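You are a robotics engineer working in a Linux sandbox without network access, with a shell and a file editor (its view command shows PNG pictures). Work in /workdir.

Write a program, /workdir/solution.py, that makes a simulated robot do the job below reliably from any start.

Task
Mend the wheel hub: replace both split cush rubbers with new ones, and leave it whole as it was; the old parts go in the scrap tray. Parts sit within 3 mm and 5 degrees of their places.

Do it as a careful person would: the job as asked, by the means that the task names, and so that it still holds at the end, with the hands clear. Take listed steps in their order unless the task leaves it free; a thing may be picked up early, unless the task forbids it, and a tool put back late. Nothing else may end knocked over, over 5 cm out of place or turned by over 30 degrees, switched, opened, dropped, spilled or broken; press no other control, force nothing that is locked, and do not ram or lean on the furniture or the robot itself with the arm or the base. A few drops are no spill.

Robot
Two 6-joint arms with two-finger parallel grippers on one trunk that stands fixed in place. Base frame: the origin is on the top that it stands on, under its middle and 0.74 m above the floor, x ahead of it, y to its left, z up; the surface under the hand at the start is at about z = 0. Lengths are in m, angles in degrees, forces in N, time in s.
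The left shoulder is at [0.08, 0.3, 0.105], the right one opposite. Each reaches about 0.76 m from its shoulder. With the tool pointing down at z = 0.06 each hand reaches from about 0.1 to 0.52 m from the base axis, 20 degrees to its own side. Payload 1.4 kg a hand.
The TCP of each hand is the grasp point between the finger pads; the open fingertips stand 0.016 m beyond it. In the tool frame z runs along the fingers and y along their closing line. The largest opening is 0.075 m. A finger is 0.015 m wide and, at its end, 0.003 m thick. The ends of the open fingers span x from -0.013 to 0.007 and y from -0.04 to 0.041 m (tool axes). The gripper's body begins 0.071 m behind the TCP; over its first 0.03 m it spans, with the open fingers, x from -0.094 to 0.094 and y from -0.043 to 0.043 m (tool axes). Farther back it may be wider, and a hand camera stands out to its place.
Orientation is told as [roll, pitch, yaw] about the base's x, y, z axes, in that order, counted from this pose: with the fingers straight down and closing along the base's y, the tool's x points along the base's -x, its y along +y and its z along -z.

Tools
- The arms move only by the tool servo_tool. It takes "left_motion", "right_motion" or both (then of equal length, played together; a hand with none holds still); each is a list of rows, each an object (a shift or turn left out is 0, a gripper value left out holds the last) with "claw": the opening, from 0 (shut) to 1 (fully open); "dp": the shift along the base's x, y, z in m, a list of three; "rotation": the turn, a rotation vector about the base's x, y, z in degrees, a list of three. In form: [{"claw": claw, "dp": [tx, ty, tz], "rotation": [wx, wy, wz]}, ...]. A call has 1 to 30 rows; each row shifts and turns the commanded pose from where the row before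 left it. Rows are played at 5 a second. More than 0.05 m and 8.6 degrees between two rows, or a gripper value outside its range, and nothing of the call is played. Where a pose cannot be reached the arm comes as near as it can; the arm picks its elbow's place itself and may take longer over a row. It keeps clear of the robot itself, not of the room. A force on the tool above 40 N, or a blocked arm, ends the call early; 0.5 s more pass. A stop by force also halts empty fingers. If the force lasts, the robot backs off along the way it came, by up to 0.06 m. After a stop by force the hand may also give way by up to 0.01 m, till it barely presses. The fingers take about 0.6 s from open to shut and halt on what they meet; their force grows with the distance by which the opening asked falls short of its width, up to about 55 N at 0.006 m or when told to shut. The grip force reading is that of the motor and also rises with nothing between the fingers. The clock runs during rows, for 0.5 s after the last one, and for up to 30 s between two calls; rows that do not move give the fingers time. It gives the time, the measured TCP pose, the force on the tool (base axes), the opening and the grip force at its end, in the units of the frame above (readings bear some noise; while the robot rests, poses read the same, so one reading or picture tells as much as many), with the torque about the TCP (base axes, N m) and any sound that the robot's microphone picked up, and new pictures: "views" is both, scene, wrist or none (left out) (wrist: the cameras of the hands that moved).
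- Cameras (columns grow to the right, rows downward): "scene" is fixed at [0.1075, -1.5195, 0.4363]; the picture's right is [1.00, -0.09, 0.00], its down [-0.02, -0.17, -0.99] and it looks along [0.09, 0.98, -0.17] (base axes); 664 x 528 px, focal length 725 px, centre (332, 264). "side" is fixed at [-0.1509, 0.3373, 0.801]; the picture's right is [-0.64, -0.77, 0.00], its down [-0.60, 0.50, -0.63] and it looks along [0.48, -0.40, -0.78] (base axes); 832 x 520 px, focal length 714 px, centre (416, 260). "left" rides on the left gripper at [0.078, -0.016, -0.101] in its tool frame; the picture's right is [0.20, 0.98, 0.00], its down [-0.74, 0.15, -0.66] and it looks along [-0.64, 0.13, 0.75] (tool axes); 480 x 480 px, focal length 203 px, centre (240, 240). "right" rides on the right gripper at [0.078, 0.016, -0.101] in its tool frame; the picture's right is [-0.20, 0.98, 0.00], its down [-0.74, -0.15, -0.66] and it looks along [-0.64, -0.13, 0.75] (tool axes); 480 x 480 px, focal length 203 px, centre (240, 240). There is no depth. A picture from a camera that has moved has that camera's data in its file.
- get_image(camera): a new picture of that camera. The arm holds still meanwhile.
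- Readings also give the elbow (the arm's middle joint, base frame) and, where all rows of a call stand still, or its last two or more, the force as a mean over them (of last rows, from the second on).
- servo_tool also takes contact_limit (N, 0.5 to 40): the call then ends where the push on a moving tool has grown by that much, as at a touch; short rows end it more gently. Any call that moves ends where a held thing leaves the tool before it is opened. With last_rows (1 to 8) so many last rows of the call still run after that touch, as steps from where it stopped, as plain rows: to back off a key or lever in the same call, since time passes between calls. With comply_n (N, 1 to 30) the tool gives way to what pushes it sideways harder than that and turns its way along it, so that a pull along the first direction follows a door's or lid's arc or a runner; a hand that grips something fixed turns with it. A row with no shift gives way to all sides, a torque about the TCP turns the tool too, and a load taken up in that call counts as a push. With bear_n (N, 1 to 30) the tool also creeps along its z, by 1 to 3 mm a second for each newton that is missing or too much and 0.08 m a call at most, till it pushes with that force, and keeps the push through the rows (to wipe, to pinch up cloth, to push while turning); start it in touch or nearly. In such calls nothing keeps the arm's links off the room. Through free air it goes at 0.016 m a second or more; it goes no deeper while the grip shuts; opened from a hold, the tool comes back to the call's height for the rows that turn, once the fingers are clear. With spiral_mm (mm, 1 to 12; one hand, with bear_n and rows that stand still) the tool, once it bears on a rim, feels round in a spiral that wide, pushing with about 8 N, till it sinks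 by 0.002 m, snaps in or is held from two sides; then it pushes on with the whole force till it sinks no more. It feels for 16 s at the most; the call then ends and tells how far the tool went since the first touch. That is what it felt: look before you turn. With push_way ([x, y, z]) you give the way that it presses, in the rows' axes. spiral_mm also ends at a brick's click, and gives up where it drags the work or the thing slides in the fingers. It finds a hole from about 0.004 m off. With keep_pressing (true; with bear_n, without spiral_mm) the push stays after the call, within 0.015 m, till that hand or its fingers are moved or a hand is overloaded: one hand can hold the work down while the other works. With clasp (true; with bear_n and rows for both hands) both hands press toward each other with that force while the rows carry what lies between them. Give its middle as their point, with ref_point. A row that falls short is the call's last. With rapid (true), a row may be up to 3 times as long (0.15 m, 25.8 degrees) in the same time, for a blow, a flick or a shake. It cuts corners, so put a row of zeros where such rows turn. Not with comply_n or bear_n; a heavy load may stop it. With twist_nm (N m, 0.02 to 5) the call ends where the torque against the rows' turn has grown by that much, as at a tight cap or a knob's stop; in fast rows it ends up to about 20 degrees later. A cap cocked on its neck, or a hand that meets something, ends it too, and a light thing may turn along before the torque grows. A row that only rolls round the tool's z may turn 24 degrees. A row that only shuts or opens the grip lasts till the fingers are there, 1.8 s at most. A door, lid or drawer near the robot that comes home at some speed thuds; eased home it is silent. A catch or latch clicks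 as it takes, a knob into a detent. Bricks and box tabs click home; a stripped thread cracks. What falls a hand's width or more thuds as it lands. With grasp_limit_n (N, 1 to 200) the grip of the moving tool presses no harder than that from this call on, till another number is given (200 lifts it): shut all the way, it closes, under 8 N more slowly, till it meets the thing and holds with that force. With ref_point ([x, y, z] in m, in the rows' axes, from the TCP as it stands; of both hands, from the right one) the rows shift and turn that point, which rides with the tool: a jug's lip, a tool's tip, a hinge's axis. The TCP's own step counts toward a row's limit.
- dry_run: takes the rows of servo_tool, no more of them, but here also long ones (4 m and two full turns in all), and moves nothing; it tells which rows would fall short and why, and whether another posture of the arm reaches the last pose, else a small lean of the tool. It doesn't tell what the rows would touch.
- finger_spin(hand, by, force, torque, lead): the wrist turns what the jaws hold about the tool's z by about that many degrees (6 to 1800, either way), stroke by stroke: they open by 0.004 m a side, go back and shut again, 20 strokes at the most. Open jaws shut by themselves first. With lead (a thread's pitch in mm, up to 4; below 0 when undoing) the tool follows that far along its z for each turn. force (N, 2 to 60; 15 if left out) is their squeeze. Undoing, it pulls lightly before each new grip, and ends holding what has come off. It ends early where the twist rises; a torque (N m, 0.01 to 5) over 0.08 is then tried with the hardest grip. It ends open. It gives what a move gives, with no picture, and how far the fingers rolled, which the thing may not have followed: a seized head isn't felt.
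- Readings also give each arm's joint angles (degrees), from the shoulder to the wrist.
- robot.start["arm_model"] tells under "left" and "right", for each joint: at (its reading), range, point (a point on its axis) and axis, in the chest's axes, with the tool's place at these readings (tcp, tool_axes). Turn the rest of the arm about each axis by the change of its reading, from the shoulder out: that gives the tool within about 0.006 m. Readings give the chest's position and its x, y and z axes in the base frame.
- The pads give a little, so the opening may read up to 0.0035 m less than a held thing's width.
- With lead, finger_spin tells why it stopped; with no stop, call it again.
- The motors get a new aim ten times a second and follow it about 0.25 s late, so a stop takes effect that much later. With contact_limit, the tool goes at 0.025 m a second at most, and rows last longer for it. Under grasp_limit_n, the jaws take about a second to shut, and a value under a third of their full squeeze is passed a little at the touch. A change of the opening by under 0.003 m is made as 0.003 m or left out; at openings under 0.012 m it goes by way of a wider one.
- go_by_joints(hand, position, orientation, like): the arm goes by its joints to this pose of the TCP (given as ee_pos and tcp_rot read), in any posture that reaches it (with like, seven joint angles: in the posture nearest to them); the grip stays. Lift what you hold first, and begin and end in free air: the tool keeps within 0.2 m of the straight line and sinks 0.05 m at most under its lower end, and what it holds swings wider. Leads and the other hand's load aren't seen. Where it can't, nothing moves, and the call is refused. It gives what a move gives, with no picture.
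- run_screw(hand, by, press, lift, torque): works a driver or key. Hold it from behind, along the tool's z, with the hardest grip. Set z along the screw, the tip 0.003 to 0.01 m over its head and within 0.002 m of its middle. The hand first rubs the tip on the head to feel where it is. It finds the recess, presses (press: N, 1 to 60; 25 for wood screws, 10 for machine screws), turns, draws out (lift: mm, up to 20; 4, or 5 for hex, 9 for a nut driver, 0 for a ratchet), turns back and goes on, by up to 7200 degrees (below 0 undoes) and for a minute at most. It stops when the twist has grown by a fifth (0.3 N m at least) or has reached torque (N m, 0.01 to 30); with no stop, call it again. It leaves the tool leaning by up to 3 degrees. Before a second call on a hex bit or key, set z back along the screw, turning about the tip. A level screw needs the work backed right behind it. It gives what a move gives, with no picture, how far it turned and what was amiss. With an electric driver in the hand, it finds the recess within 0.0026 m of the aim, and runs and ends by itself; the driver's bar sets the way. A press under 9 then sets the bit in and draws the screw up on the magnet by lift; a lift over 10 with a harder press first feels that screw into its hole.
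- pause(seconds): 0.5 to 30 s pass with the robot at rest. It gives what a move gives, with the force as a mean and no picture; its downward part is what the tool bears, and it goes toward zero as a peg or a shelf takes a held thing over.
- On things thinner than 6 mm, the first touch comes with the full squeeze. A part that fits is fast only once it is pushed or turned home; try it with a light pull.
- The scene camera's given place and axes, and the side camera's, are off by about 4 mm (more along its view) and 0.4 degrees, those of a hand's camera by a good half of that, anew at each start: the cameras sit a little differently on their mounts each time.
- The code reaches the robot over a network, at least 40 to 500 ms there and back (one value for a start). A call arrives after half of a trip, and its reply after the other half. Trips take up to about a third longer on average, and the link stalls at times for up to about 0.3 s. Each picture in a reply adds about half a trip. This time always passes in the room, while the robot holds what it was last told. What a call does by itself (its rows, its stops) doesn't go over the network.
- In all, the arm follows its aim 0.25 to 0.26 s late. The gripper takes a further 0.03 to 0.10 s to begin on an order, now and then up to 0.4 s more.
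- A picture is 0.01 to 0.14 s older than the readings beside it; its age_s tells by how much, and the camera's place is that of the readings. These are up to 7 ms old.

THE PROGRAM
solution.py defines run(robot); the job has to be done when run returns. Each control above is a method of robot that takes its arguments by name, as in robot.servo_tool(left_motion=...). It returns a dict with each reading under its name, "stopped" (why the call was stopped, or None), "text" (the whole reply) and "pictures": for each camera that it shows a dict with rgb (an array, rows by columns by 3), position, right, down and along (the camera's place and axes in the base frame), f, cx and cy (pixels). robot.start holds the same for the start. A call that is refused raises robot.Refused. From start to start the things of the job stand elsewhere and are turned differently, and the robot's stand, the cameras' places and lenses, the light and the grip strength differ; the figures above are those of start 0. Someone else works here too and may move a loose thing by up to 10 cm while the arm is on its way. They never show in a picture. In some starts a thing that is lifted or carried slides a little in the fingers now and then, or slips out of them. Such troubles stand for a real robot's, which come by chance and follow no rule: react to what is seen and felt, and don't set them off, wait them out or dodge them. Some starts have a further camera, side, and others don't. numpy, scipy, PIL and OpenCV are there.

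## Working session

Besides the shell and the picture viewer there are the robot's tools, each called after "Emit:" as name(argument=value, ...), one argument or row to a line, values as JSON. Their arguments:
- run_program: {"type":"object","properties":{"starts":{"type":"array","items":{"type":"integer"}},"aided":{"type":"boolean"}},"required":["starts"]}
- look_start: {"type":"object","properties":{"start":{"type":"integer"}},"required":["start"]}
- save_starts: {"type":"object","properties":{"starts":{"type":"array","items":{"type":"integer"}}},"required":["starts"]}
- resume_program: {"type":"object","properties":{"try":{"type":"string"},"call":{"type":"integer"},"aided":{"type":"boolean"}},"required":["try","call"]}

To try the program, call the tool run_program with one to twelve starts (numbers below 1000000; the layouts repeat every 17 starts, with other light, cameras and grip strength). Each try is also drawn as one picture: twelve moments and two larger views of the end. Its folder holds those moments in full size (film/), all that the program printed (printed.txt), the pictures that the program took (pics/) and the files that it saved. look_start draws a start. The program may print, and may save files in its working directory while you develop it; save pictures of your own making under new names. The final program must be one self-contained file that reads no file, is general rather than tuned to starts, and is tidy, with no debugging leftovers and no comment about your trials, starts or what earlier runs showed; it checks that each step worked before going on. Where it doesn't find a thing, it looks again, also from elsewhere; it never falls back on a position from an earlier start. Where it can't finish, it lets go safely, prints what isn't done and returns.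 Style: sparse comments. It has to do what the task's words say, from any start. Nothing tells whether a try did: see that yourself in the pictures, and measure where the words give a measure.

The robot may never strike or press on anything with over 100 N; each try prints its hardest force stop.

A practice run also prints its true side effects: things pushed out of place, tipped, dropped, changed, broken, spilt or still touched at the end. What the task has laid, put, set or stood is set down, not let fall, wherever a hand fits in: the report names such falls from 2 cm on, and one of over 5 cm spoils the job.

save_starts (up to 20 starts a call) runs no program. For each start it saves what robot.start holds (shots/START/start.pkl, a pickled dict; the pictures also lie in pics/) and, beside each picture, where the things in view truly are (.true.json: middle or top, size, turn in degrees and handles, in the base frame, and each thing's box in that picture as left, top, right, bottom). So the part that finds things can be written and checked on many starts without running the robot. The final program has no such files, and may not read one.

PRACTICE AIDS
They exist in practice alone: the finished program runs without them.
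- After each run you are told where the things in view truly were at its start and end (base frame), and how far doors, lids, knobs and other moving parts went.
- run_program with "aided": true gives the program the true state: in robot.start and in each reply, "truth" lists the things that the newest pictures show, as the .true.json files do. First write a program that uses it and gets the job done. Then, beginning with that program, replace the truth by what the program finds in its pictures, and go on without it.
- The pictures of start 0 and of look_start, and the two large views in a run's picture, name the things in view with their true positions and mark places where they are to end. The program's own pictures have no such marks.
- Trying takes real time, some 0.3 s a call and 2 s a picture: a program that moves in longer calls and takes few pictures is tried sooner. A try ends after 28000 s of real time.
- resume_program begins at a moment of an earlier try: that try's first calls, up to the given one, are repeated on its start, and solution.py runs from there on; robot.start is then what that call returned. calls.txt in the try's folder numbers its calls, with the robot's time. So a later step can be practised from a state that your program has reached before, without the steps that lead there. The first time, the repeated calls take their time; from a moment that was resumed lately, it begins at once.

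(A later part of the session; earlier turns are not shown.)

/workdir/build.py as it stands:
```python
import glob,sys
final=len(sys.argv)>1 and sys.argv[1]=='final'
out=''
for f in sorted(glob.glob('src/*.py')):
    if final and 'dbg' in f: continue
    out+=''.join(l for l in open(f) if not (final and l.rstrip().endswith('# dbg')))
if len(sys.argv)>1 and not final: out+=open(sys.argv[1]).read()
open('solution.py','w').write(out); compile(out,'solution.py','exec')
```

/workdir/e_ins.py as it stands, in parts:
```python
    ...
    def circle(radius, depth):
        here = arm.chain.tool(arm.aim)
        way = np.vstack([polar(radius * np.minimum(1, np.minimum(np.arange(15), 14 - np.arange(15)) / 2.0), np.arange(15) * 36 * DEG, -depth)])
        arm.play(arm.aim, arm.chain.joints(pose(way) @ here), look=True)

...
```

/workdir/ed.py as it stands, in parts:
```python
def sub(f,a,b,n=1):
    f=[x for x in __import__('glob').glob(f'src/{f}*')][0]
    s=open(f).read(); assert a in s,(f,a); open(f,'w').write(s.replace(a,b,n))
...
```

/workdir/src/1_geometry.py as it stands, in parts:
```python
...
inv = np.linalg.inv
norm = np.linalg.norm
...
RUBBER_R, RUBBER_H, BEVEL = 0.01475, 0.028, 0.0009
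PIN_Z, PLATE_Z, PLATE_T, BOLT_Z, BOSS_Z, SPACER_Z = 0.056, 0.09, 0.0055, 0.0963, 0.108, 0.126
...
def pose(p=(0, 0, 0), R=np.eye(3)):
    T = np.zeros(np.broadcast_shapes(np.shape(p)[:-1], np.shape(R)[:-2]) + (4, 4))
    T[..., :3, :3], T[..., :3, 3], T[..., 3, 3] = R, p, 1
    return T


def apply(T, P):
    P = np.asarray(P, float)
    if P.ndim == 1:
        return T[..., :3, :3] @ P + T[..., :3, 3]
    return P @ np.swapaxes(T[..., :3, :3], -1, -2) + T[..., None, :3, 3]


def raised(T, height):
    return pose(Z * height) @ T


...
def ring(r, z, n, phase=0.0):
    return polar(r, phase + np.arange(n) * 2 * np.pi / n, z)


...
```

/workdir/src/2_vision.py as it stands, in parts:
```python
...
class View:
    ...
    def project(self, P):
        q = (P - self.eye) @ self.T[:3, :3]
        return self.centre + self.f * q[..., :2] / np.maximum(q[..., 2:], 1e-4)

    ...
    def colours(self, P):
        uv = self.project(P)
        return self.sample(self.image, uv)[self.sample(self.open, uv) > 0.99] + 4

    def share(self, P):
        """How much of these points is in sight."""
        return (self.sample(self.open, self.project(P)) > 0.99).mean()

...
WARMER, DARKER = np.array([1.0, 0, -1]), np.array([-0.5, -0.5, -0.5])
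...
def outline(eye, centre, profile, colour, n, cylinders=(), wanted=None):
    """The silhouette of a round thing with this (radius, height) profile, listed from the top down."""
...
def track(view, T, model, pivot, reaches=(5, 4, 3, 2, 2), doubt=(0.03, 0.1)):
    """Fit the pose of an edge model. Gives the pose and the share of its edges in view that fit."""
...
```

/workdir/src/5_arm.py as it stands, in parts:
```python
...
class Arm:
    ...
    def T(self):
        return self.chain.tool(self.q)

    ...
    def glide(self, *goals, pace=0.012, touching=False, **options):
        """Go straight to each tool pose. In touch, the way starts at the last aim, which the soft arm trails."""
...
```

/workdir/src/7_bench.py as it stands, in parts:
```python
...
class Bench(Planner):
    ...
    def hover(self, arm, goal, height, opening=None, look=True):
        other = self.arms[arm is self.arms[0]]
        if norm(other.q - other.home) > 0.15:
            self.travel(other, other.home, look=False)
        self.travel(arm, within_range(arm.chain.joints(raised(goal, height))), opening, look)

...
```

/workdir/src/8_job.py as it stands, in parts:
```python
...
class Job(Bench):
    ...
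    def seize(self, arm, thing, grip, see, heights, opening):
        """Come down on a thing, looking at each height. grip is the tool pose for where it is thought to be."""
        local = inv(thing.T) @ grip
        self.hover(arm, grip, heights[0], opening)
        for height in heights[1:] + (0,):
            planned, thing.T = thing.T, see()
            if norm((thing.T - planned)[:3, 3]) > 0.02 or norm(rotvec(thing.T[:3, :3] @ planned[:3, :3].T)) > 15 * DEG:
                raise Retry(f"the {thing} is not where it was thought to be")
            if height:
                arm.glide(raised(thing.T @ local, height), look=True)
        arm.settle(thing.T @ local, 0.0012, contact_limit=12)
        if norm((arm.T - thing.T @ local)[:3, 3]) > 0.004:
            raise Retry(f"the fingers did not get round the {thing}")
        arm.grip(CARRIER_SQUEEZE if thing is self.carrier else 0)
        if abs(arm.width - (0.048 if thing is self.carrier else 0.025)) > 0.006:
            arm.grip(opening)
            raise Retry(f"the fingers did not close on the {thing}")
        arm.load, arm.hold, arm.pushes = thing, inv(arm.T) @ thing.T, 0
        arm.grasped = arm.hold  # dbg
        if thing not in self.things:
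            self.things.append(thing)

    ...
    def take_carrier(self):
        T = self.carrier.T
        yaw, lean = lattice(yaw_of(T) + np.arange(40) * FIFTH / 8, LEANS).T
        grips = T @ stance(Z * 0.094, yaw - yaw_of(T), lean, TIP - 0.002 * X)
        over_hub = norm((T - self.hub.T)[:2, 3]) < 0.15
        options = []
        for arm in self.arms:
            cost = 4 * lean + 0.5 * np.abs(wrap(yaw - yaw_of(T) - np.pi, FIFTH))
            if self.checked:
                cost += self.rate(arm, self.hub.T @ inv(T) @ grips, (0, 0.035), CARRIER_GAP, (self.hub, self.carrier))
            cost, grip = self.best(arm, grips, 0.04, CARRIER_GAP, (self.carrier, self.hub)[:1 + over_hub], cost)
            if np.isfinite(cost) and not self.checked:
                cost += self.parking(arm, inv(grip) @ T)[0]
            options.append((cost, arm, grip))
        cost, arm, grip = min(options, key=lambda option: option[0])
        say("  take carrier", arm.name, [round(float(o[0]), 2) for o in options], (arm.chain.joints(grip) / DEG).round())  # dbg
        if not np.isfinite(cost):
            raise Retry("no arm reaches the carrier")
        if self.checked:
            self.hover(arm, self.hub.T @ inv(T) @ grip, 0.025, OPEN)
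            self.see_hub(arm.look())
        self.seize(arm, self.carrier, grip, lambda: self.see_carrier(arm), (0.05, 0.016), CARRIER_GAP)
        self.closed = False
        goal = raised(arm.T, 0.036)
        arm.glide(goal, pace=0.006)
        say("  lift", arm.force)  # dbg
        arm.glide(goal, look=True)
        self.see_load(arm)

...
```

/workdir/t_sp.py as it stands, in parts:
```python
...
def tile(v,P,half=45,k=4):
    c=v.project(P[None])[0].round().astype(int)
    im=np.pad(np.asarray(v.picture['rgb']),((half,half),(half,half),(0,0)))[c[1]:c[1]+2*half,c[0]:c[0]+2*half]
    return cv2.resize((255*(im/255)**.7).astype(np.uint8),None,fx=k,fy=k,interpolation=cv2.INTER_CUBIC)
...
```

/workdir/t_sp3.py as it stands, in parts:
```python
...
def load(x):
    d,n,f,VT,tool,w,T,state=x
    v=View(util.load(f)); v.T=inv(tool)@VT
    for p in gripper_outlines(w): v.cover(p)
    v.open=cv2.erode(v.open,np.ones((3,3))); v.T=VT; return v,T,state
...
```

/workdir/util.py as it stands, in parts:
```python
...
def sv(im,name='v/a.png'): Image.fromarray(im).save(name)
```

```bash
cd /workdir && cat src/5_arm.py src/6_scene.py; cat sm.py; cat e_cdrop.py e_drop.py
```

```text
def gripper_outlines(opening):
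    """Point sets in the tool frame whose outlines hide the gripper in its camera's picture."""
    outlines = [lattice([-0.1, -0.002], [-0.052, 0.052], [-0.11, -0.06]),
                lattice([-0.1, -0.005], [-0.045, 0.045], [-0.2, -0.1])]
    for side in (1, -1):
        root = (lattice([-0.085, 0.008], [0, 0.028], [-0.06]) + Y * opening / 2) * (1, side, 1)
        tip = (lattice([-0.004, 0.008], [0, 0.002], [0.016]) + Y * opening / 2) * (1, side, 1)
        outlines.append(np.vstack(finger_lines(side, opening) + [root, tip]))
    return outlines


class Arm:
    """One arm with its camera. read is the tool pose as the motors tell it, T the corrected one."""

    def __init__(self, robot, name):
        self.robot, self.name, self.side = robot, name, 1 if name == "left" else -1
        self.chain = self.nominal = Chain(self.side)
        self.load = self.hold = None
        self.grasped = None  # dbg
        self.mount_errors, self.pushes = [], 0
        self.note(robot.start)
        self.aim = self.home = self.first_q = self.q
        self.first_place = self.read[:3, 3]

    def note(self, reply):
        R = Rotation.from_euler("xyz", reply[f"{self.name}_tcp_rot"], degrees=True).as_matrix()
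        self.read = pose(reply[f"{self.name}_ee_pos"], R @ DOWN)
        self.q = self.nominal.joints(self.read)
        self.width = float(reply[f"{self.name}_gripper_width"])
        self.force = np.array(reply[f"{self.name}_force"], float)
        self.picture = (reply.get("pictures") or {}).get(self.name)
        self.stopped = reply.get("stopped")
        record(self, reply)  # dbg

    @property
    def T(self):
        return self.chain.tool(self.q)

    def corrected(self, errors):
        """The chain with these joint offsets, this position error in the first posture and this tilt of its base."""
        drift = Chain(self.side, errors[:6], tilt=errors[9:]).tool(self.first_q)[:3, 3] - self.first_place
        return Chain(self.side, errors[:6], errors[6:9] - drift, errors[9:])

    def look(self):
        if self.picture is None:
            self.send([{"dp": [0, 0, 0]}], views="wrist")
        view, self.picture = View(self.picture), None
        view.T = inv(self.read) @ view.T
        if self.load is None and self.width > OPEN - 0.001:
            self.find_fingers(view)
        view.T = view.mount = pose(np.median(self.mount_errors or [0 * Z], 0)) @ view.T
        for points in gripper_outlines(self.width):
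            view.cover(points)
        view.open = cv2.erode(view.open, np.ones((3, 3)))
        view.arm, view.q, view.T = self, self.q, self.T @ view.mount
        keep(self, view)  # dbg
        return view

    def find_fingers(self, view):
        T, quality = track(view, np.eye(4), lambda eye: finger_edges(self.width), 0 * Z,
                           (9, 7, 5, 4, 3, 2, 2), doubt=(0.005, 1e-4))
        view.drawn = []  # dbg
        if quality > 0.6:
            self.mount_errors.append(-T[:3, 3])

    def send(self, rows, **options):
        rows = inject(self, rows, options)  # dbg
        self.note(self.robot.servo_tool(**{f"{self.name}_motion": rows}, **options))
        if self.load is None:
            return
        if "left the tool" in (self.stopped or ""):
            self.note({**self.robot.pause(seconds=1.0), "stopped": self.stopped})
        if self.width < (0.043 if self.load.kind == "carrier" else 0.016):
            raise Dropped(f"the fingers do not hold the {self.load}")

    def play(self, start, postures, opening=None, look=False, **options):
        """Go on from the start posture through these postures, one a row."""
        poses = self.nominal.tool(np.vstack([start, postures, postures[-1]]))
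        rows = [{"dp": (b - a)[:3, 3].tolist(), "rotation": (rotvec(b[:3, :3] @ a[:3, :3].T) / DEG).tolist()}
                for a, b in zip(poses, poses[1:])]
        if opening is not None:
            rows[0]["claw"] = min(1.0, opening / OPEN)
        for first in range(0, len(rows), 30):
            views = "wrist" if look and first + 30 >= len(rows) else "none"
            self.send(rows[first:first + 30], views=views, **options)
            if self.stopped:
                break
        self.aim = self.q if self.stopped else postures[-1]

    def follow(self, waypoints, **options):
        """Go by the joints from posture to posture. Gives the postures on the way."""
        pace, postures = 0.035 if self.load is None else 0.025, []
        for a, b in zip([self.q] + waypoints, waypoints):
            fine = self.nominal.tool(np.linspace(a, b, 9))
            shift = norm(np.diff(fine[:, :3, 3], axis=0), axis=1).max()
            angle = norm(rotvec(fine[1:, :3, :3] @ np.swapaxes(fine[:-1, :3, :3], 1, 2)), axis=1).max()
            postures.extend(np.linspace(a, b, int(8 * max(shift / pace, angle / (6 * DEG))) + 2)[1:])
        self.play(self.q, postures, **options)
        return postures

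    def glide(self, *goals, pace=0.012, touching=False, **options):
        """Go straight to each tool pose. In touch, the way starts at the last aim, which the soft arm trails."""
        start, poses = self.aim if touching else self.q, []
        for a, b in zip((self.chain.tool(start),) + goals, goals):
            shift, angle = (b - a)[:3, 3], rotvec(b[:3, :3] @ a[:3, :3].T)
            rows = int(max(norm(shift) / pace, norm(angle) / (3 * DEG))) + 1
            share = np.minimum(np.arange(1, rows + (1 if b is goals[-1] else 4))[:, None] / rows, 1)
            poses.extend(pose(a[:3, 3] + share * shift, turn(share * angle) @ a[:3, :3]))
        self.play(start, within_range(self.chain.joints(np.array(poses))), **options)
        say("      glide off", ((self.T - b)[:3, 3] * 1000).round(1), (rotvec(self.T[:3, :3] @ b[:3, :3].T) / DEG).round(1))  # dbg

    def settle(self, goal, within=0.0008, **options):
        """Go to a tool pose in free air and correct what is left over."""
        for _ in range(3):
            self.glide(goal, **options)
            if norm((self.T - goal)[:3, 3]) < within or "force" in (self.stopped or ""):
                break

    def shift(self, step, look=True):
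        self.glide(pose(step) @ self.chain.tool(self.aim), pace=0.004, touching=True, look=look)

    def wriggle(self, rise, twist, rows, radius=0.0):
        """Shift the aim upright while the load twists to and fro and circles, so that it does not jam."""
        count = np.arange(1, rows + 1)
        swell = np.minimum(1, np.minimum(count, rows - count) / 2)
        here = self.chain.tool(self.aim)
        axis = (here @ self.hold)[:3, 3]
        moves = pose(axis + polar(radius * swell, count * 60 * DEG, rise * count / rows), spin(Z, twist * np.sin(count * 45 * DEG)))
        self.play(self.aim, within_range(self.chain.joints(moves @ pose(-axis) @ here)), look=True)

    def ease(self):
        """Take the push or pull off the load, so that the hand stays put when it opens."""
        self.shift(Z * (self.T - self.chain.tool(self.aim))[2, 3], look=False)
        for _ in range(4):
            if self.force[2] > 9:
                self.shift(0.002 * Z, look=False)

    def grip(self, opening):
        self.send([{"claw": min(1.0, opening / OPEN)}, {"dp": [0, 0, 0]}], grasp_limit_n=200)


class Calibration:
    """Learns the errors of both arms' readings from sights of parts that stand upright on the bench."""

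    DOUBT = np.r_[np.array([0.8, 0.4, 0.4, 4, 3, 3]) * DEG, 0.002, 0.002, 0.003, 0.6 * DEG, 0.6 * DEG]

    def __init__(self, arms):
        self.arms, self.errors, self.sights = arms, np.zeros((2, len(self.DOUBT))), []

    def count(self, arm):
        return sum(sight[0] is arm for sight in self.sights)

    def learn(self, view, T, pivot, height, unmoved=False):
        """T has its pivot at this height; all unmoved sights show one and the same pose. Gives T corrected."""
        seen = inv(view.arm.chain.tool(view.q)) @ T
        known = self.count(view.arm) > 1
        if tilt_of(T) > (4 if known else 14) * DEG or abs(apply(T, pivot)[2] - height) > (0.012 if known else 0.04):
            return T
        weight = min(1.0, 0.2 / norm(apply(T, pivot) - view.eye)) ** 1.5
        self.sights.append((view.arm, view.q, seen @ pose(pivot), height, weight, unmoved))
        self.sights = [sight for age, sight in enumerate(self.sights[::-1]) if sight[5] or age < 16][::-1]
        arms, q, things, heights, weights, shared = (np.array(column) for column in zip(*self.sights))

        def misfit(errors):
            P = things.copy()
            for arm, own in zip(self.arms, errors.reshape(2, -1)):
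                if (arms == arm).any():
                    P[arms == arm] = arm.corrected(own).tool(q[arms == arm]) @ things[arms == arm]
            level = np.column_stack([P[:, :2, 2] / (0.3 * DEG), (P[:, 2, 3] - heights) / 0.001]) * weights[:, None]
            flat = np.column_stack([P[:, :2, 3] / 0.0015, wrap(np.arctan2(P[:, 1, 0], P[:, 0, 0]) - yaw_of(T)) / (0.4 * DEG)])[shared]
            if shared.any():
                flat = (flat - np.average(flat, 0, weights[shared] ** 2)) * weights[shared, None]
            return np.r_[level.ravel(), flat.ravel(), (errors.reshape(2, -1) / self.DOUBT).ravel()]

        fit = least_squares(misfit, self.errors.ravel(), x_scale=np.tile(self.DOUBT, 2), loss="soft_l1", f_scale=2, max_nfev=12)
        self.errors = fit.x.reshape(2, -1)
        for arm, own in zip(self.arms, self.errors):
            arm.chain = arm.corrected(own)
        view.T = view.arm.chain.tool(view.q) @ view.mount
        own = self.errors[self.arms.index(view.arm)]  # dbg
        say("      offsets", view.arm.name, (own[:6] / DEG).round(1), (own[6:9] * 1000).round(1), (own[9:] / DEG).round(1), "was", brief(T, pivot[2]), "now", brief(view.arm.chain.tool(view.q) @ seen, pivot[2]))  # dbg
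        return view.arm.chain.tool(view.q) @ seen


class Thing:
    def __init__(self, kind, T):
        self.kind, self.T, self.missing = kind, T, False

    def __str__(self):
        return self.kind + " rubber" * (self.kind in ("good", "split"))

    @property
    def middle(self):
        return apply(self.T, Z * (PLATE_Z if self.kind == "carrier" else RUBBER_H / 2))

    @property
    def balls(self):
        if self.kind == "carrier":
            return np.vstack([np.column_stack([P, np.full(len(P), radius)]) for P, radius in
                              ((ring(0.076, PLATE_Z - 0.003, 14), 0.01), (POCKETS + Z * (PIN_Z + 0.007), 0.007))])
        return np.array([(0, 0, RUBBER_H / 2, 0.019)])

    def distance(self, P):
        local = apply(inv(self.T), P)
        if self.kind == "carrier":
            return np.minimum(to_post(local, TIP_R, BOLT_Z), to_post(local, BOSS_R, SPACER_Z))
        if self.kind == "hub":
            return np.minimum(to_post(local, FLANGE_R, FLANGE_Z), to_post(local, RIM_R, PROUD_Z))
        if self.kind == "tray":
            return to_tray(local)
        if self.kind == "wall":
            return -local[..., 1]
        if self.kind == "leaflet":
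            return to_leaflet(local)
        return outside(norm(local[..., :2], axis=-1) - RUBBER_R, np.abs(local[..., 2] - RUBBER_H / 2) - RUBBER_H / 2)


class Planner:
    """Finds stances and routes that keep an arm clear of the things and of the robot."""

    def __init__(self, arms):
        self.arms, self.things = arms, []
        self.setbacks, self.random = 0, np.random.default_rng(0)

    def gaps(self, arm, q, opening, skip=(), alone=False):
        """For each obstacle, how far the arm and its load stay from it in these postures."""
        hand = hand_balls(arm.side, opening)
        if arm.load is not None and arm.load not in skip:
            balls = arm.load.balls
            hand = np.vstack([hand, np.column_stack([apply(arm.hold, balls[:, :3]), balls[:, 3]])])
        P, radii = arm.chain.balls(q, hand)
        gaps = [P[..., 2], to_mast(P)]
        gaps += [thing.distance(P) for thing in self.things if thing not in skip and thing is not arm.load]
        other = self.arms[arm is self.arms[0]]
        centres, sizes = other.chain.balls(other.home if alone else other.q, hand_balls(other.side, OPEN))
        gaps.append((cdist(P.reshape(-1, 3), centres) - sizes).min(1).reshape(P.shape[:-1]) - 0.015)
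        return np.array([(gap - radii).min(-1) for gap in gaps] + [arm.nominal.own_gap(q, hand)])

    def rate(self, arm, poses, heights, opening, skip=()):
        """The cost of working at each tool pose, coming straight down through these heights."""
        q = arm.chain.joints(pose(np.outer(heights, Z))[:, None] @ poses)
        margin = joint_margin(q).min(0)
        cost = ramp(margin, 10 * DEG, 0) + 0.3 * (q[0, :, 5] / 1.5) ** 2 + 0.4 * (q[0, :, 4] - np.pi / 2) ** 2
        cost += ramp(q[0, :, 2], 60 * DEG, 25 * DEG)
        cost[margin < 1.5 * DEG] = np.inf
        able = np.isfinite(cost)
        if able.any():
            gaps = self.gaps(arm, q[:, able], opening, skip, alone=True).min(1)
            cost[able] += np.where(gaps.min(0) > 0.001, 3 * (ramp(gaps[1:], 0.04, 0) ** 2).sum(0), np.inf)
        return cost

    def best(self, arm, poses, hover, opening, skip, extra=0.0):
        """The cheapest of these tool poses and its cost. After repeated setbacks, others get their chance."""
        cost = self.rate(arm, poses, (0, hover), opening, skip) + extra
        choice = (cost + self.random.uniform(0, np.clip(0.6 * (self.setbacks - 1), 0, 2), len(cost))).argmin()
        return cost[choice], poses[choice]

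    def route(self, arm, goal, opening):
        """Postures that lead to the goal posture."""
        ends = np.array([arm.q, goal])
        T = arm.chain.tool(ends)
        inward = unit((arm.chain.base - T[:, :3, 3]) * (1, 1, 0))
        shifts = lattice([0, 0.015, 0.04, 0.08, 0.14], [0, 0.06, 0.14])
        comfort, climb = (0.025, 5 * shifts[:, 0]) if arm.load else (0.045, 0)
        vias = arm.chain.joints(pose(shifts[:, :1, None] * Z + shifts[:, 1:, None] * inward) @ T)
        vias = within_range(vias)
        vias[0] = ends
        least = np.minimum(self.gaps(arm, ends, opening).min(1) - 0.003, 0.008)

        def cost(a, b, n):
            q = np.linspace(a, b, n)
            gaps = self.gaps(arm, q, opening)
            length = norm(np.diff(arm.chain.tool(q)[..., :3, 3], axis=0), axis=-1).sum(0) + 0.1 * norm(b - a, axis=-1)
            near = (ramp(gaps, comfort, 0) ** 2).sum(0).mean(0)
            return np.where((gaps.min(1).T > least).all(-1).T, length * (1 + 25 * near), np.inf)

        first, last = (cost(np.broadcast_to(ends[i], vias[:, i].shape), vias[:, i], 9) + climb for i in (0, 1))
        total = first[:, None] + cost(*np.broadcast_arrays(vias[:, None, 0], vias[None, :, 1]), 25) + last
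        if not np.isfinite(total.min()):
            return None
        i, j = np.unravel_index(total.argmin(), total.shape)
        say("      route", shifts[i], shifts[j], round(total.min(), 2))  # dbg
        return [vias[i, 0]] * bool(i) + [vias[j, 1]] * bool(j) + [goal]
import sys,glob,re
for pre in sys.argv[1:]:
  for d in sorted(glob.glob(f'runs/{pre}*'),key=lambda d:(d[:8],int(d.split('start')[1].split('_')[0]))):
    print('==',d)
    for l in open(d+'/log.txt'):
        if not l.startswith('    '): print(re.sub(r' +',' ',l.rstrip()).replace('[ ','[').replace(', ',' ').replace('np.float64','').replace('array','')[:170])

SKIP = 1
_inject = inject
COUNT = []


def inject(arm, rows, options):
    """Drops the carrier at a random row of a travel."""
    import inspect
    if arm.load is None or arm.load.kind != "carrier" or "follow" not in [f.function for f in inspect.stack()[:5]] or len(rows) < 6:
        return rows
    COUNT.append(1)
    if len(COUNT) not in (1, 3):
        return rows
    rng = np.random.default_rng(int(abs(sum(arm.robot.start["left_ee_pos"]) + 3 * sum(arm.robot.start["right_tcp_rot"])) * 1e4) + SEED + len(COUNT))
    k = int(rng.uniform(0, len(rows) - 2))
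    n = len(rows)
    rows = [dict(r) for r in rows[:k + 3]]
    rows[k]["claw"] = (arm.width + 0.012) / OPEN
    rows += [{"dp": [0, 0, 0]}] * (k + 3 - len(rows)) + [{"claw": 0.039 / OPEN}, {"dp": [0, 0, 0]}]
    say("! inject", len(RECORDS) - 1, [f.function for f in inspect.stack()[5:7]], k, "of", n)
    options["views"] = "wrist"
    return rows

INJECT += [("split", 0, 90), ("good", 0, 90)]
```

```bash
cd /workdir && cat ed.py && python3 - <<'E'
from ed import *
sub('8','''        local = inv(thing.T) @ grip
        self.hover(arm, grip, heights[0], opening)''','''        local, up = inv(thing.T) @ grip, thing.T[:3, 2] if thing is self.carrier else Z
        self.hover(arm, pose(up * heights[0]) @ grip, 0, opening)''')
sub('8','''arm.glide(raised(thing.T @ local, height), look=True)''','''arm.glide(pose(up * height) @ thing.T @ local, look=True)''')
sub('8','''        if abs(arm.width - (0.048 if thing is self.carrier else 0.025)) > 0.006:''','''        if abs(arm.width - (0.049 if thing is self.carrier else 0.026)) > 0.007:''')
sub('8','''        goal = raised(arm.T, 0.036)
''','''        goal = pose(self.carrier.T[:3, 2] * 0.036) @ arm.T
''')
E
python3 build.py e_cdrop.py
```

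```text
def sub(f,a,b,n=1):
    f=[x for x in __import__('glob').glob(f'src/{f}*')][0]
    s=open(f).read(); assert a in s,(f,a); open(f,'w').write(s.replace(a,b,n))
def between(f,a,b,new):
    f=[x for x in __import__('glob').glob(f'src/{f}*')][0]
    s=open(f).read(); i=s.index(a); j=s.index(b,i+1) if b else len(s); open(f,'w').write(s[:i]+new+s[j:])
```

Emit:
run_program(
  starts=[62,64,65,66,67,68],
  aided=true,
)

```text
start 62: the program ran to its end; ended at 176 s after 76 calls; force stops 0; side effects: axle spacer on the floor; picture: runs/026_start62/film.png
truly, at the start (base frame, m): cush rubber middle [0.351, 0.111, 0.014], turned -105.0 degrees; cush rubber middle [0.137, 0.039, 0.014], turned 30.0 degrees; sprocket carrier middle [0.31, -0.05, 0.082], turned -90.0 degrees; axle spacer middle [0.31, -0.05, 0.112], turned -90.0 degrees; scrap tray top [0.245, 0.25, 0.004], turned 115.0 degrees; cork friction plate middle [0.415, -0.45, 0.016], turned -12.0 degrees; scrap tray middle [0.245, 0.25, 0.015], turned 115.0 degrees; cork friction plate middle [0.255, -0.45, 0.016], turned -64.0 degrees; wheel hub leaflet middle [0.55, -0.113, 0.133], turned -80.0 degrees; ribbed board middle [0.415, -0.53, 0.007], turned -90.0 degrees; wheel hub middle [0.31, -0.05, 0.033], turned -90.0 degrees; ribbed board middle [0.255, -0.53, 0.007], turned -90.0 degrees; cork friction plate middle [0.415, -0.61, 0.016], turned -38.0 degrees; cork friction plate middle [0.255, -0.61, 0.016], turned -90.0 degrees
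truly, at the end (base frame, m): cush rubber middle [0.356, -0.05, 0.062], turned -90.0 degrees; cush rubber middle [0.351, 0.111, 0.014], turned -105.0 degrees; cush rubber middle [0.273, -0.023, 0.062], turned -90.0 degrees; cush rubber middle [0.137, 0.039, 0.014], turned 30.0 degrees; cush rubber middle [0.324, -0.094, 0.062], turned -90.0 degrees; sprocket carrier middle [0.31, -0.05, 0.082], turned -90.0 degrees; axle spacer middle [-1.371, 0.048, -0.727], turned 1.0 degrees; split cush rubber middle [0.324, -0.006, 0.062], turned -90.0 degrees; split cush rubber middle [0.273, -0.077, 0.062], turned -90.0 degrees; scrap tray top [0.245, 0.25, 0.004], turned 115.0 degrees; cork friction plate middle [0.255, -0.45, 0.016], turned -64.0 degrees; scrap tray middle [0.245, 0.25, 0.015], turned 115.0 degrees; ribbed board middle [0.255, -0.53, 0.007], turned -90.0 degrees; cork friction plate middle [0.255, -0.61, 0.016], turned -90.0 degrees; cork friction plate middle [0.415, -0.45, 0.016], turned -12.0 degrees; ribbed board middle [0.415, -0.53, 0.007], turned -90.0 degrees
! inject 13 ['hover', 'park'] 4 of 17
! 13 dropped
! inject 46 ['hover', 'mount'] 4 of 23
! 46 dropped

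start 64: the program ran to its end; ended at 138 s after 57 calls; force stops 0; side effects: none; picture: runs/026_start64/film.png
truly, at the start (base frame, m): cush rubber middle [0.235, 0.083, 0.014], turned -109.0 degrees; cush rubber middle [0.183, -0.127, 0.014], turned 44.0 degrees; cush rubber middle [0.324, -0.094, 0.062], turned -90.0 degrees; sprocket carrier middle [0.31, -0.05, 0.082], turned -90.0 degrees; axle spacer middle [0.31, -0.05, 0.112], turned -90.0 degrees; split cush rubber middle [0.273, -0.077, 0.062], turned -90.0 degrees; scrap tray top [0.36, 0.17, 0.004], turned -90.0 degrees; scrap tray middle [0.36, 0.17, 0.015], turned -90.0 degrees; cork friction plate middle [0.415, -0.45, 0.016], turned -12.0 degrees; wheel hub leaflet middle [0.541, -0.115, 0.133], turned -94.0 degrees; cork friction plate middle [0.255, -0.45, 0.016], turned -64.0 degrees; ribbed board middle [0.415, -0.53, 0.007], turned -90.0 degrees; wheel hub middle [0.31, -0.05, 0.033], turned -90.0 degrees; ribbed board middle [0.255, -0.53, 0.007], turned -90.0 degrees; cork friction plate middle [0.415, -0.61, 0.016], turned -38.0 degrees; cork friction plate middle [0.255, -0.61, 0.016], turned -90.0 degrees
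truly, at the end (base frame, m): cush rubber middle [0.356, -0.05, 0.062], turned -90.0 degrees; cush rubber middle [0.235, 0.083, 0.014], turned -109.0 degrees; cush rubber middle [0.273, -0.023, 0.062], turned -90.0 degrees; cush rubber middle [0.183, -0.127, 0.014], turned 44.0 degrees; cush rubber middle [0.324, -0.094, 0.062], turned -90.0 degrees; sprocket carrier middle [0.31, -0.05, 0.082], turned -90.0 degrees; axle spacer middle [0.309, -0.051, 0.112], turned -90.0 degrees; split cush rubber middle [0.324, -0.006, 0.062], turned -90.0 degrees; split cush rubber middle [0.273, -0.077, 0.062], turned -90.0 degrees; scrap tray top [0.36, 0.17, 0.004], turned -90.0 degrees; cork friction plate middle [0.255, -0.45, 0.016], turned -64.0 degrees; ribbed board middle [0.255, -0.53, 0.007], turned -90.0 degrees; cork friction plate middle [0.415, -0.45, 0.016], turned -12.0 degrees; scrap tray middle [0.36, 0.17, 0.015], turned -90.0 degrees; cork friction plate middle [0.255, -0.61, 0.016], turned -90.0 degrees; ribbed board middle [0.415, -0.53, 0.007], turned -90.0 degrees
! inject 13 ['hover', 'park'] 9 of 14
! 13 dropped

start 65: the program ran to its end; ended at 258 s after 82 calls; force stops 0; side effects: sprocket carrier is still touched; picture: runs/026_start65/film.png
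truly, at the start (base frame, m): cush rubber middle [0.285, -0.173, 0.014], turned 21.0 degrees; cush rubber middle [-0.027, 0.246, 0.014], turned -148.0 degrees; cush rubber middle [0.224, -0.094, 0.062], turned -90.0 degrees; sprocket carrier middle [0.21, -0.05, 0.082], turned -90.0 degrees; axle spacer middle [0.21, -0.05, 0.112], turned -90.0 degrees; split cush rubber middle [0.173, -0.077, 0.062], turned -90.0 degrees; cork friction plate middle [0.315, -0.45, 0.016], turned -12.0 degrees; scrap tray middle [0.257, 0.143, 0.015], turned 66.0 degrees; ribbed board middle [0.315, -0.53, 0.007], turned -90.0 degrees; wheel hub leaflet middle [0.472, 0.021, 0.133], turned -93.0 degrees; cork friction plate middle [0.155, -0.45, 0.016], turned -64.0 degrees; wheel hub middle [0.21, -0.05, 0.033], turned -90.0 degrees; cork friction plate middle [0.315, -0.61, 0.016], turned -38.0 degrees; ribbed board middle [0.155, -0.53, 0.007], turned -90.0 degrees; cork friction plate middle [0.155, -0.61, 0.016], turned -90.0 degrees
truly, at the end (base frame, m): cush rubber middle [0.256, -0.05, 0.062], turned -90.0 degrees; cush rubber middle [0.285, -0.173, 0.014], turned 21.0 degrees; cush rubber middle [0.173, -0.023, 0.062], turned -90.0 degrees; cush rubber middle [-0.027, 0.246, 0.014], turned -148.0 degrees; cush rubber middle [0.224, -0.094, 0.062], turned -90.0 degrees; sprocket carrier middle [0.007, -0.147, 0.04], turned 14.0 degrees; axle spacer middle [0.061, -0.187, 0.014], turned 87.0 degrees; split cush rubber middle [0.224, -0.006, 0.062], turned -90.0 degrees; split cush rubber middle [0.173, -0.077, 0.062], turned -90.0 degrees; scrap tray top [0.257, 0.143, 0.004], turned 66.0 degrees; cork friction plate middle [0.315, -0.45, 0.016], turned -12.0 degrees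; cork friction plate middle [0.155, -0.45, 0.016], turned -64.0 degrees; ribbed board middle [0.315, -0.53, 0.007], turned -90.0 degrees; ribbed board middle [0.155, -0.53, 0.007], turned -90.0 degrees; scrap tray middle [0.257, 0.143, 0.015], turned 66.0 degrees; cork friction plate middle [0.315, -0.61, 0.016], turned -38.0 degrees
! inject 18 ['hover', 'park'] 10 of 26
! 19 dropped
! inject 54 ['hover', 'mount'] 11 of 30
! 54 dropped
Not finished (the carrier is not to be seen): 2 split rubber(s) not in the scrap tray; 2 pocket(s) without a good rubber; the carrier is not back on the hub

start 66: the program ran to its end; ended at 186 s after 81 calls; force stops 0; side effects: none; picture: runs/026_start66/film.png
truly, at the start (base frame, m): cush rubber middle [0.185, 0.094, 0.014], turned -15.0 degrees; cush rubber middle [0.199, 0.229, 0.014], turned 107.0 degrees; cush rubber middle [0.324, 0.006, 0.062], turned -90.0 degrees; sprocket carrier middle [0.31, 0.05, 0.082], turned -90.0 degrees; axle spacer middle [0.31, 0.05, 0.112], turned -90.0 degrees; split cush rubber middle [0.273, 0.023, 0.062], turned -90.0 degrees; scrap tray top [0.36, 0.27, 0.004], turned -90.0 degrees; cork friction plate middle [0.415, -0.35, 0.016], turned -12.0 degrees; scrap tray middle [0.36, 0.27, 0.015], turned -90.0 degrees; ribbed board middle [0.415, -0.43, 0.007], turned -90.0 degrees; cork friction plate middle [0.255, -0.35, 0.016], turned -64.0 degrees; wheel hub leaflet middle [0.535, 0.163, 0.133], turned -91.0 degrees; ribbed board middle [0.255, -0.43, 0.007], turned -90.0 degrees; cork friction plate middle [0.415, -0.51, 0.016], turned -38.0 degrees; cork friction plate middle [0.255, -0.51, 0.016], turned -90.0 degrees; wheel hub middle [0.31, 0.05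, 0.033], turned -90.0 degrees
truly, at the end (base frame, m): cush rubber middle [0.185, 0.094, 0.014], turned -15.0 degrees; cush rubber middle [0.199, 0.229, 0.014], turned 107.0 degrees; cush rubber middle [0.324, 0.006, 0.062], turned -90.0 degrees; sprocket carrier middle [0.31, 0.05, 0.082], turned -90.0 degrees; axle spacer middle [0.094, 0.099, 0.013], turned -110.0 degrees; split cush rubber middle [0.273, 0.024, 0.062], turned -90.0 degrees; scrap tray top [0.36, 0.27, 0.004], turned -90.0 degrees; cork friction plate middle [0.255, -0.35, 0.016], turned -64.0 degrees; ribbed board middle [0.255, -0.43, 0.007], turned -90.0 degrees; cork friction plate middle [0.255, -0.51, 0.016], turned -90.0 degrees; scrap tray middle [0.36, 0.27, 0.015], turned -90.0 degrees; cork friction plate middle [0.415, -0.35, 0.016], turned -12.0 degrees; ribbed board middle [0.415, -0.43, 0.007], turned -90.0 degrees; cork friction plate middle [0.415, -0.51, 0.016], turned -38.0 degrees; wheel hub leaflet middle [0.535, 0.163, 0.133], turned -91.0 degrees; wheel hub middle [0.31, 0.05, 0.033], turned -90.0 degrees
! inject 14 ['hover', 'park'] 2 of 14
! 14 dropped
! inject 47 ['hover', 'mount'] 5 of 14
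! 47 dropped
! 56 the carrier is not where it was thought to be

start 67: the program ran to its end; ended at 105 s after 44 calls; force stops 0; side effects: none; picture: runs/026_start67/film.png
truly, at the start (base frame, m): cush rubber middle [0.137, -0.061, 0.014], turned 85.0 degrees; cush rubber middle [0.273, -0.023, 0.062], turned -90.0 degrees; cush rubber middle [0.251, 0.302, 0.014], turned -160.0 degrees; cush rubber middle [0.324, -0.094, 0.062], turned -90.0 degrees; sprocket carrier middle [0.31, -0.05, 0.082], turned -90.0 degrees; axle spacer middle [0.31, -0.05, 0.112], turned -90.0 degrees; split cush rubber middle [0.273, -0.077, 0.062], turned -90.0 degrees; scrap tray top [0.348, 0.112, 0.004], turned 9.0 degrees; cork friction plate middle [0.415, -0.45, 0.016], turned -12.0 degrees; scrap tray middle [0.348, 0.112, 0.015], turned 9.0 degrees; cork friction plate middle [0.255, -0.45, 0.016], turned -64.0 degrees; ribbed board middle [0.415, -0.53, 0.007], turned -90.0 degrees; wheel hub middle [0.31, -0.05, 0.033], turned -90.0 degrees; ribbed board middle [0.255, -0.53, 0.007], turned -90.0 degrees; wheel hub leaflet middle [0.572, -0.048, 0.133], turned -91.0 degrees; cork friction plate middle [0.415, -0.61, 0.016], turned -38.0 degrees
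truly, at the end (base frame, m): cush rubber middle [0.356, -0.05, 0.062], turned -90.0 degrees; cush rubber middle [0.137, -0.061, 0.014], turned 85.0 degrees; cush rubber middle [0.273, -0.023, 0.062], turned -90.0 degrees; cush rubber middle [0.251, 0.302, 0.014], turned -160.0 degrees; cush rubber middle [0.324, -0.094, 0.062], turned -90.0 degrees; sprocket carrier middle [0.31, -0.05, 0.082], turned -90.0 degrees; axle spacer middle [0.311, -0.047, 0.117], turned -51.0 degrees; split cush rubber middle [0.324, -0.006, 0.062], turned -90.0 degrees; split cush rubber middle [0.273, -0.077, 0.062], turned -90.0 degrees; scrap tray top [0.348, 0.112, 0.004], turned 9.0 degrees; cork friction plate middle [0.255, -0.45, 0.016], turned -64.0 degrees; ribbed board middle [0.255, -0.53, 0.007], turned -90.0 degrees; cork friction plate middle [0.255, -0.61, 0.016], turned -90.0 degrees; cork friction plate middle [0.415, -0.45, 0.016], turned -12.0 degrees; scrap tray middle [0.348, 0.112, 0.015], turned 9.0 degrees; ribbed board middle [0.415, -0.53, 0.007], turned -90.0 degrees
! inject 13 ['hover', 'park'] 9 of 16
! 13 dropped

start 68: the program ran to its end; ended at 183 s after 81 calls; force stops 0; side effects: none; picture: runs/026_start68/film.png
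truly, at the start (base frame, m): cush rubber middle [0.188, 0.02, 0.014], turned -129.0 degrees; cush rubber middle [0.141, 0.137, 0.014], turned -176.0 degrees; sprocket carrier middle [0.31, 0.0, 0.082], turned -90.0 degrees; axle spacer middle [0.31, 0.0, 0.112], turned -90.0 degrees; scrap tray top [0.353, 0.178, 0.004], turned -86.0 degrees; cork friction plate middle [0.415, -0.4, 0.016], turned -12.0 degrees; scrap tray middle [0.353, 0.178, 0.015], turned -86.0 degrees; cork friction plate middle [0.255, -0.4, 0.016], turned -64.0 degrees; ribbed board middle [0.415, -0.48, 0.007], turned -90.0 degrees; ribbed board middle [0.255, -0.48, 0.007], turned -90.0 degrees; cork friction plate middle [0.415, -0.56, 0.016], turned -38.0 degrees; wheel hub leaflet middle [0.542, 0.013, 0.133], turned -86.0 degrees; cork friction plate middle [0.255, -0.56, 0.016], turned -90.0 degrees; wheel hub middle [0.31, 0.0, 0.033], turned -90.0 degrees
truly, at the end (base frame, m): cush rubber middle [0.356, 0.0, 0.062], turned -90.0 degrees; cush rubber middle [0.188, 0.02, 0.014], turned -129.0 degrees; cush rubber middle [0.273, 0.027, 0.062], turned -90.0 degrees; cush rubber middle [0.141, 0.137, 0.014], turned -176.0 degrees; cush rubber middle [0.324, -0.044, 0.062], turned -90.0 degrees; sprocket carrier middle [0.31, 0.0, 0.082], turned -90.0 degrees; axle spacer middle [0.117, -0.233, 0.013], turned 9.0 degrees; split cush rubber middle [0.324, 0.044, 0.062], turned -90.0 degrees; split cush rubber middle [0.273, -0.027, 0.062], turned -90.0 degrees; scrap tray top [0.353, 0.178, 0.004], turned -86.0 degrees; cork friction plate middle [0.255, -0.4, 0.016], turned -64.0 degrees; ribbed board middle [0.255, -0.48, 0.007], turned -90.0 degrees; cork friction plate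 middle [0.255, -0.56, 0.016], turned -90.0 degrees; cork friction plate middle [0.415, -0.4, 0.016], turned -12.0 degrees; scrap tray middle [0.353, 0.178, 0.015], turned -86.0 degrees; ribbed board middle [0.415, -0.48, 0.007], turned -90.0 degrees
! inject 15 ['hover', 'park'] 3 of 14
! 15 dropped
! inject 48 ['hover', 'mount'] 0 of 15
! 48 dropped
```

```bash
cd /workdir && cat t_sp.py; echo ----; cat t_sp3.py; echo ---; cat t_run.py
```

```text
import numpy as np,cv2,util,t_run,solution as S,glob
from solution import *
def tile(v,P,half=45,k=4):
    c=v.project(P[None])[0].round().astype(int)
    im=np.pad(np.asarray(v.picture['rgb']),((half,half),(half,half),(0,0)))[c[1]:c[1]+2*half,c[0]:c[0]+2*half]
    return cv2.resize((255*(im/255)**.7).astype(np.uint8),None,fx=k,fy=k,interpolation=cv2.INTER_CUBIC)
if __name__=='__main__':
    ims=[]
    for s,ns in ((52,[142]),(55,[75,24,25]),(56,[98,21]),(59,[47]),(63,[99]),(57,[21,24]),(58,[20,23])):
        V=t_run.views(f'runs/025_start{s}')
        for n in ns:
            n=min((m for m in V if V[m].tool[2,3]<.18 and V[m].width>.04),key=lambda m:abs(m-n)); v=V[n]; t=[t for t in v.truth if t['name']=='sprocket carrier'][0]
            im=tile(v,np.array(t['centre'])+(0,0,.025)); sp=[t['tilt'] for t in v.truth if t['name']=='axle spacer']
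            cv2.putText(im,f"{s} {n} {sp}",(3,14),0,.5,(255,255,0)); ims.append(im)
    util.sv(np.vstack([np.hstack(ims[i:i+4]) for i in range(0,12,4)]))
----
import numpy as np,cv2,util,solution as S,pickle,collections
from solution import *
def load(x):
    d,n,f,VT,tool,w,T,state=x
    v=View(util.load(f)); v.T=inv(tool)@VT
    for p in gripper_outlines(w): v.cover(p)
    v.open=cv2.erode(v.open,np.ones((3,3))); v.T=VT; return v,T,state
data=pickle.load(open('v/spacer.pkl','rb'))
if __name__=='__main__':
  for r in (.0068,.0072,.0076,.008):
    qs=[]
    for x in [x for x in data if x[-1]=='seated'][::4]:
        v,T,state=load(x)
        F,q=track(v,T@pose(Z*.098),lambda eye:outline(eye,0*Z,[(r,RUBBER_H)],DARKER,24),Z*RUBBER_H,(4,3,2,2),(.002,.002,1e-4,1e-4,1e-4,1e-4))
        qs.append((q,*(apply(inv(T)@F,Z*RUBBER_H)-Z*SPACER_Z)*1000))
    print(r,np.mean(qs,0).round(2),np.std(qs,0).round(2))
---
import pickle, glob, json, numpy as np, cv2
import solution as S, util
def views(run):
    """n -> View as the program had it"""
    R,K=pickle.load(open(run+'/log.pkl','rb'))
    pics=[(f[:-5],json.load(open(f))) for f in sorted(glob.glob(run+'/pics/*.json')) if 'true' not in f]
    out={}
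    for k in K:
        for f,d in pics:
            if f.endswith(k['name']) and np.allclose(d['position'],k['position'],atol=1e-6):
                v=S.View(util.load(f)); 
                v.T=S.inv(k['tool'])@k['T']
                for p in S.gripper_outlines(k['width']): v.cover(p)
                v.open=cv2.erode(v.open,np.ones((3,3))); v.T=k['T']; v.tool=k['tool']; v.width=k['width']; v.file=f
                v.truth=R[k['n']+1][1].get('truth'); out[k['n']]=v; break
    return out
```

```bash
cd /workdir && cat > t_sp4.py <<'E'
from t_sp3 import *
import util
res=collections.defaultdict(list)
ims=collections.defaultdict(list)
def model(eye):
    return np.vstack([outline(eye,0*Z,[(.0073,RUBBER_H)],DARKER,24)])
for x in data:
    v,T,state=load(x)
    seat=T@pose(Z*.098)
    F,q=track(v,seat,model,Z*RUBBER_H,(4,3,2,2),(.002,.002,1e-4,1e-4,1e-4,1e-4))
    off=norm(apply(inv(T)@F,Z*RUBBER_H)-Z*SPACER_Z)*1000
    sh=v.share(apply(seat,ring(.013,RUBBER_H,12)))
    top=np.median(v.colours(apply(F,ring(.0105,RUBBER_H,24)))[:,1]) if sh>.5 else 0
    dist=norm(v.eye-apply(seat,Z*.028))
    res[state].append((round(q,2),round(off,1),round(sh,2),round(dist,2)))
for k,r in res.items():
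    print(k,len(r)); print(sorted([tuple(float(a) for a in b) for b in r],reverse=k!='seated')[:22])
E
python3 t_sp4.py
```

```text
seated 85
[(0.29, 0.4, 1.0, 0.16), (0.33, 0.2, 1.0, 0.16), (0.71, 0.8, 1.0, 0.13), (0.71, 1.0, 1.0, 0.13), (0.75, 0.2, 1.0, 0.13), (0.75, 0.2, 1.0, 0.13), (0.75, 0.3, 1.0, 0.15), (0.79, 0.2, 1.0, 0.16), (0.79, 0.8, 1.0, 0.16), (0.83, 0.3, 1.0, 0.13), (0.83, 0.7, 1.0, 0.13), (0.83, 0.9, 1.0, 0.14), (0.88, 0.1, 1.0, 0.13), (0.88, 0.2, 1.0, 0.15), (0.88, 0.3, 1.0, 0.13), (0.96, 0.6, 1.0, 0.16), (1.0, 0.1, 1.0, 0.13), (1.0, 0.1, 1.0, 0.13), (1.0, 0.1, 1.0, 0.13), (1.0, 0.1, 1.0, 0.15), (1.0, 0.1, 1.0, 0.15), (1.0, 0.1, 1.0, 0.16)]
out 74
[(0.42, 5.2, 1.0, 0.17), (0.42, 5.0, 1.0, 0.17), (0.42, 3.8, 1.0, 0.17), (0.38, 5.3, 1.0, 0.15), (0.38, 4.3, 1.0, 0.13), (0.38, 3.6, 1.0, 0.14), (0.33, 4.6, 1.0, 0.14), (0.33, 4.6, 1.0, 0.14), (0.33, 4.2, 1.0, 0.14), (0.29, 3.9, 1.0, 0.14), (0.29, 3.7, 1.0, 0.14), (0.29, 3.2, 1.0, 0.14), (0.29, 2.6, 1.0, 0.13), (0.29, 2.5, 1.0, 0.16), (0.29, 0.5, 1.0, 0.13), (0.25, 1.0, 1.0, 0.12), (0.25, 0.9, 1.0, 0.13), (0.25, 0.9, 0.92, 0.13), (0.25, 0.8, 1.0, 0.12), (0.23, 2.9, 0.92, 0.15), (0.21, 3.4, 1.0, 0.16), (0.21, 2.1, 1.0, 0.16)]
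cocked63-0 2
[(0.08, 0.5, 1.0, 0.13), (0.04, 0.2, 1.0, 0.16)]
cocked53-0 2
[(0.21, 1.5, 1.0, 0.16), (0.17, 0.4, 1.0, 0.13)]
cocked52-0 2
[(0.25, 0.7, 1.0, 0.16), (0.21, 1.6, 1.0, 0.13)]
cocked51-0 1
[(0.0, 0.0, 1.0, 0.16)]
cocked59-16 2
[(0.17, 2.3, 1.0, 0.16), (0.17, 1.9, 1.0, 0.13)]
cocked42-0 3
[(0.04, 0.4, 1.0, 0.14), (0.0, 0.2, 1.0, 0.17), (0.0, 0.1, 1.0, 0.16)]
cocked25-8 2
[(0.38, 1.2, 1.0, 0.15), (0.33, 2.2, 1.0, 0.13)]
cocked17-0 3
[(0.42, 2.3, 1.0, 0.13), (0.42, 2.1, 1.0, 0.16), (0.38, 1.8, 1.0, 0.17)]
cocked20-0 2
[(0.21, 2.5, 1.0, 0.15), (0.08, 2.2, 1.0, 0.13)]
cocked18-0 2
[(0.17, 1.8, 1.0, 0.15), (0.17, 1.0, 1.0, 0.13)]
```

```bash
cd /workdir && cat > t_sp5.py <<'E'
from t_sp3 import *
import util
from t_sp import tile
ims=[]
def model(eye):
    return np.vstack([outline(eye,0*Z,[(.0073,RUBBER_H)],DARKER,24)])
for x in data:
    if x[-1]!='seated': continue
    v,T,state=load(x)
    seat=T@pose(Z*.098)
    F,q=track(v,seat,model,Z*RUBBER_H,(4,3,2,2),(.002,.002,1e-4,1e-4,1e-4,1e-4))
    if q<.8 or len(ims)<1:
        im=tile(v,apply(seat,Z*.02),40,4); c=v.project(apply(seat,Z*.02)[None])[0].round()
        for u,o in zip(*v.drawn[-1]): cv2.circle(im,tuple(((u-c+40.5)*4).astype(int)),1,(0,255,0) if o else (255,0,255),-1)
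        cv2.putText(im,f"{x[0][5:]} {x[1]} {q:.2f}",(3,14),0,.5,(255,255,0)); ims.append(im)
ims+= [0*ims[0]]*(-len(ims)%4)
util.sv(np.vstack([np.hstack(ims[i:i+4]) for i in range(0,len(ims),4)]))
E
python3 t_sp5.py; grep -n "def sv" -A3 util.py
```

```text
22:def sv(im,name='v/a.png'): Image.fromarray(im).save(name)
```

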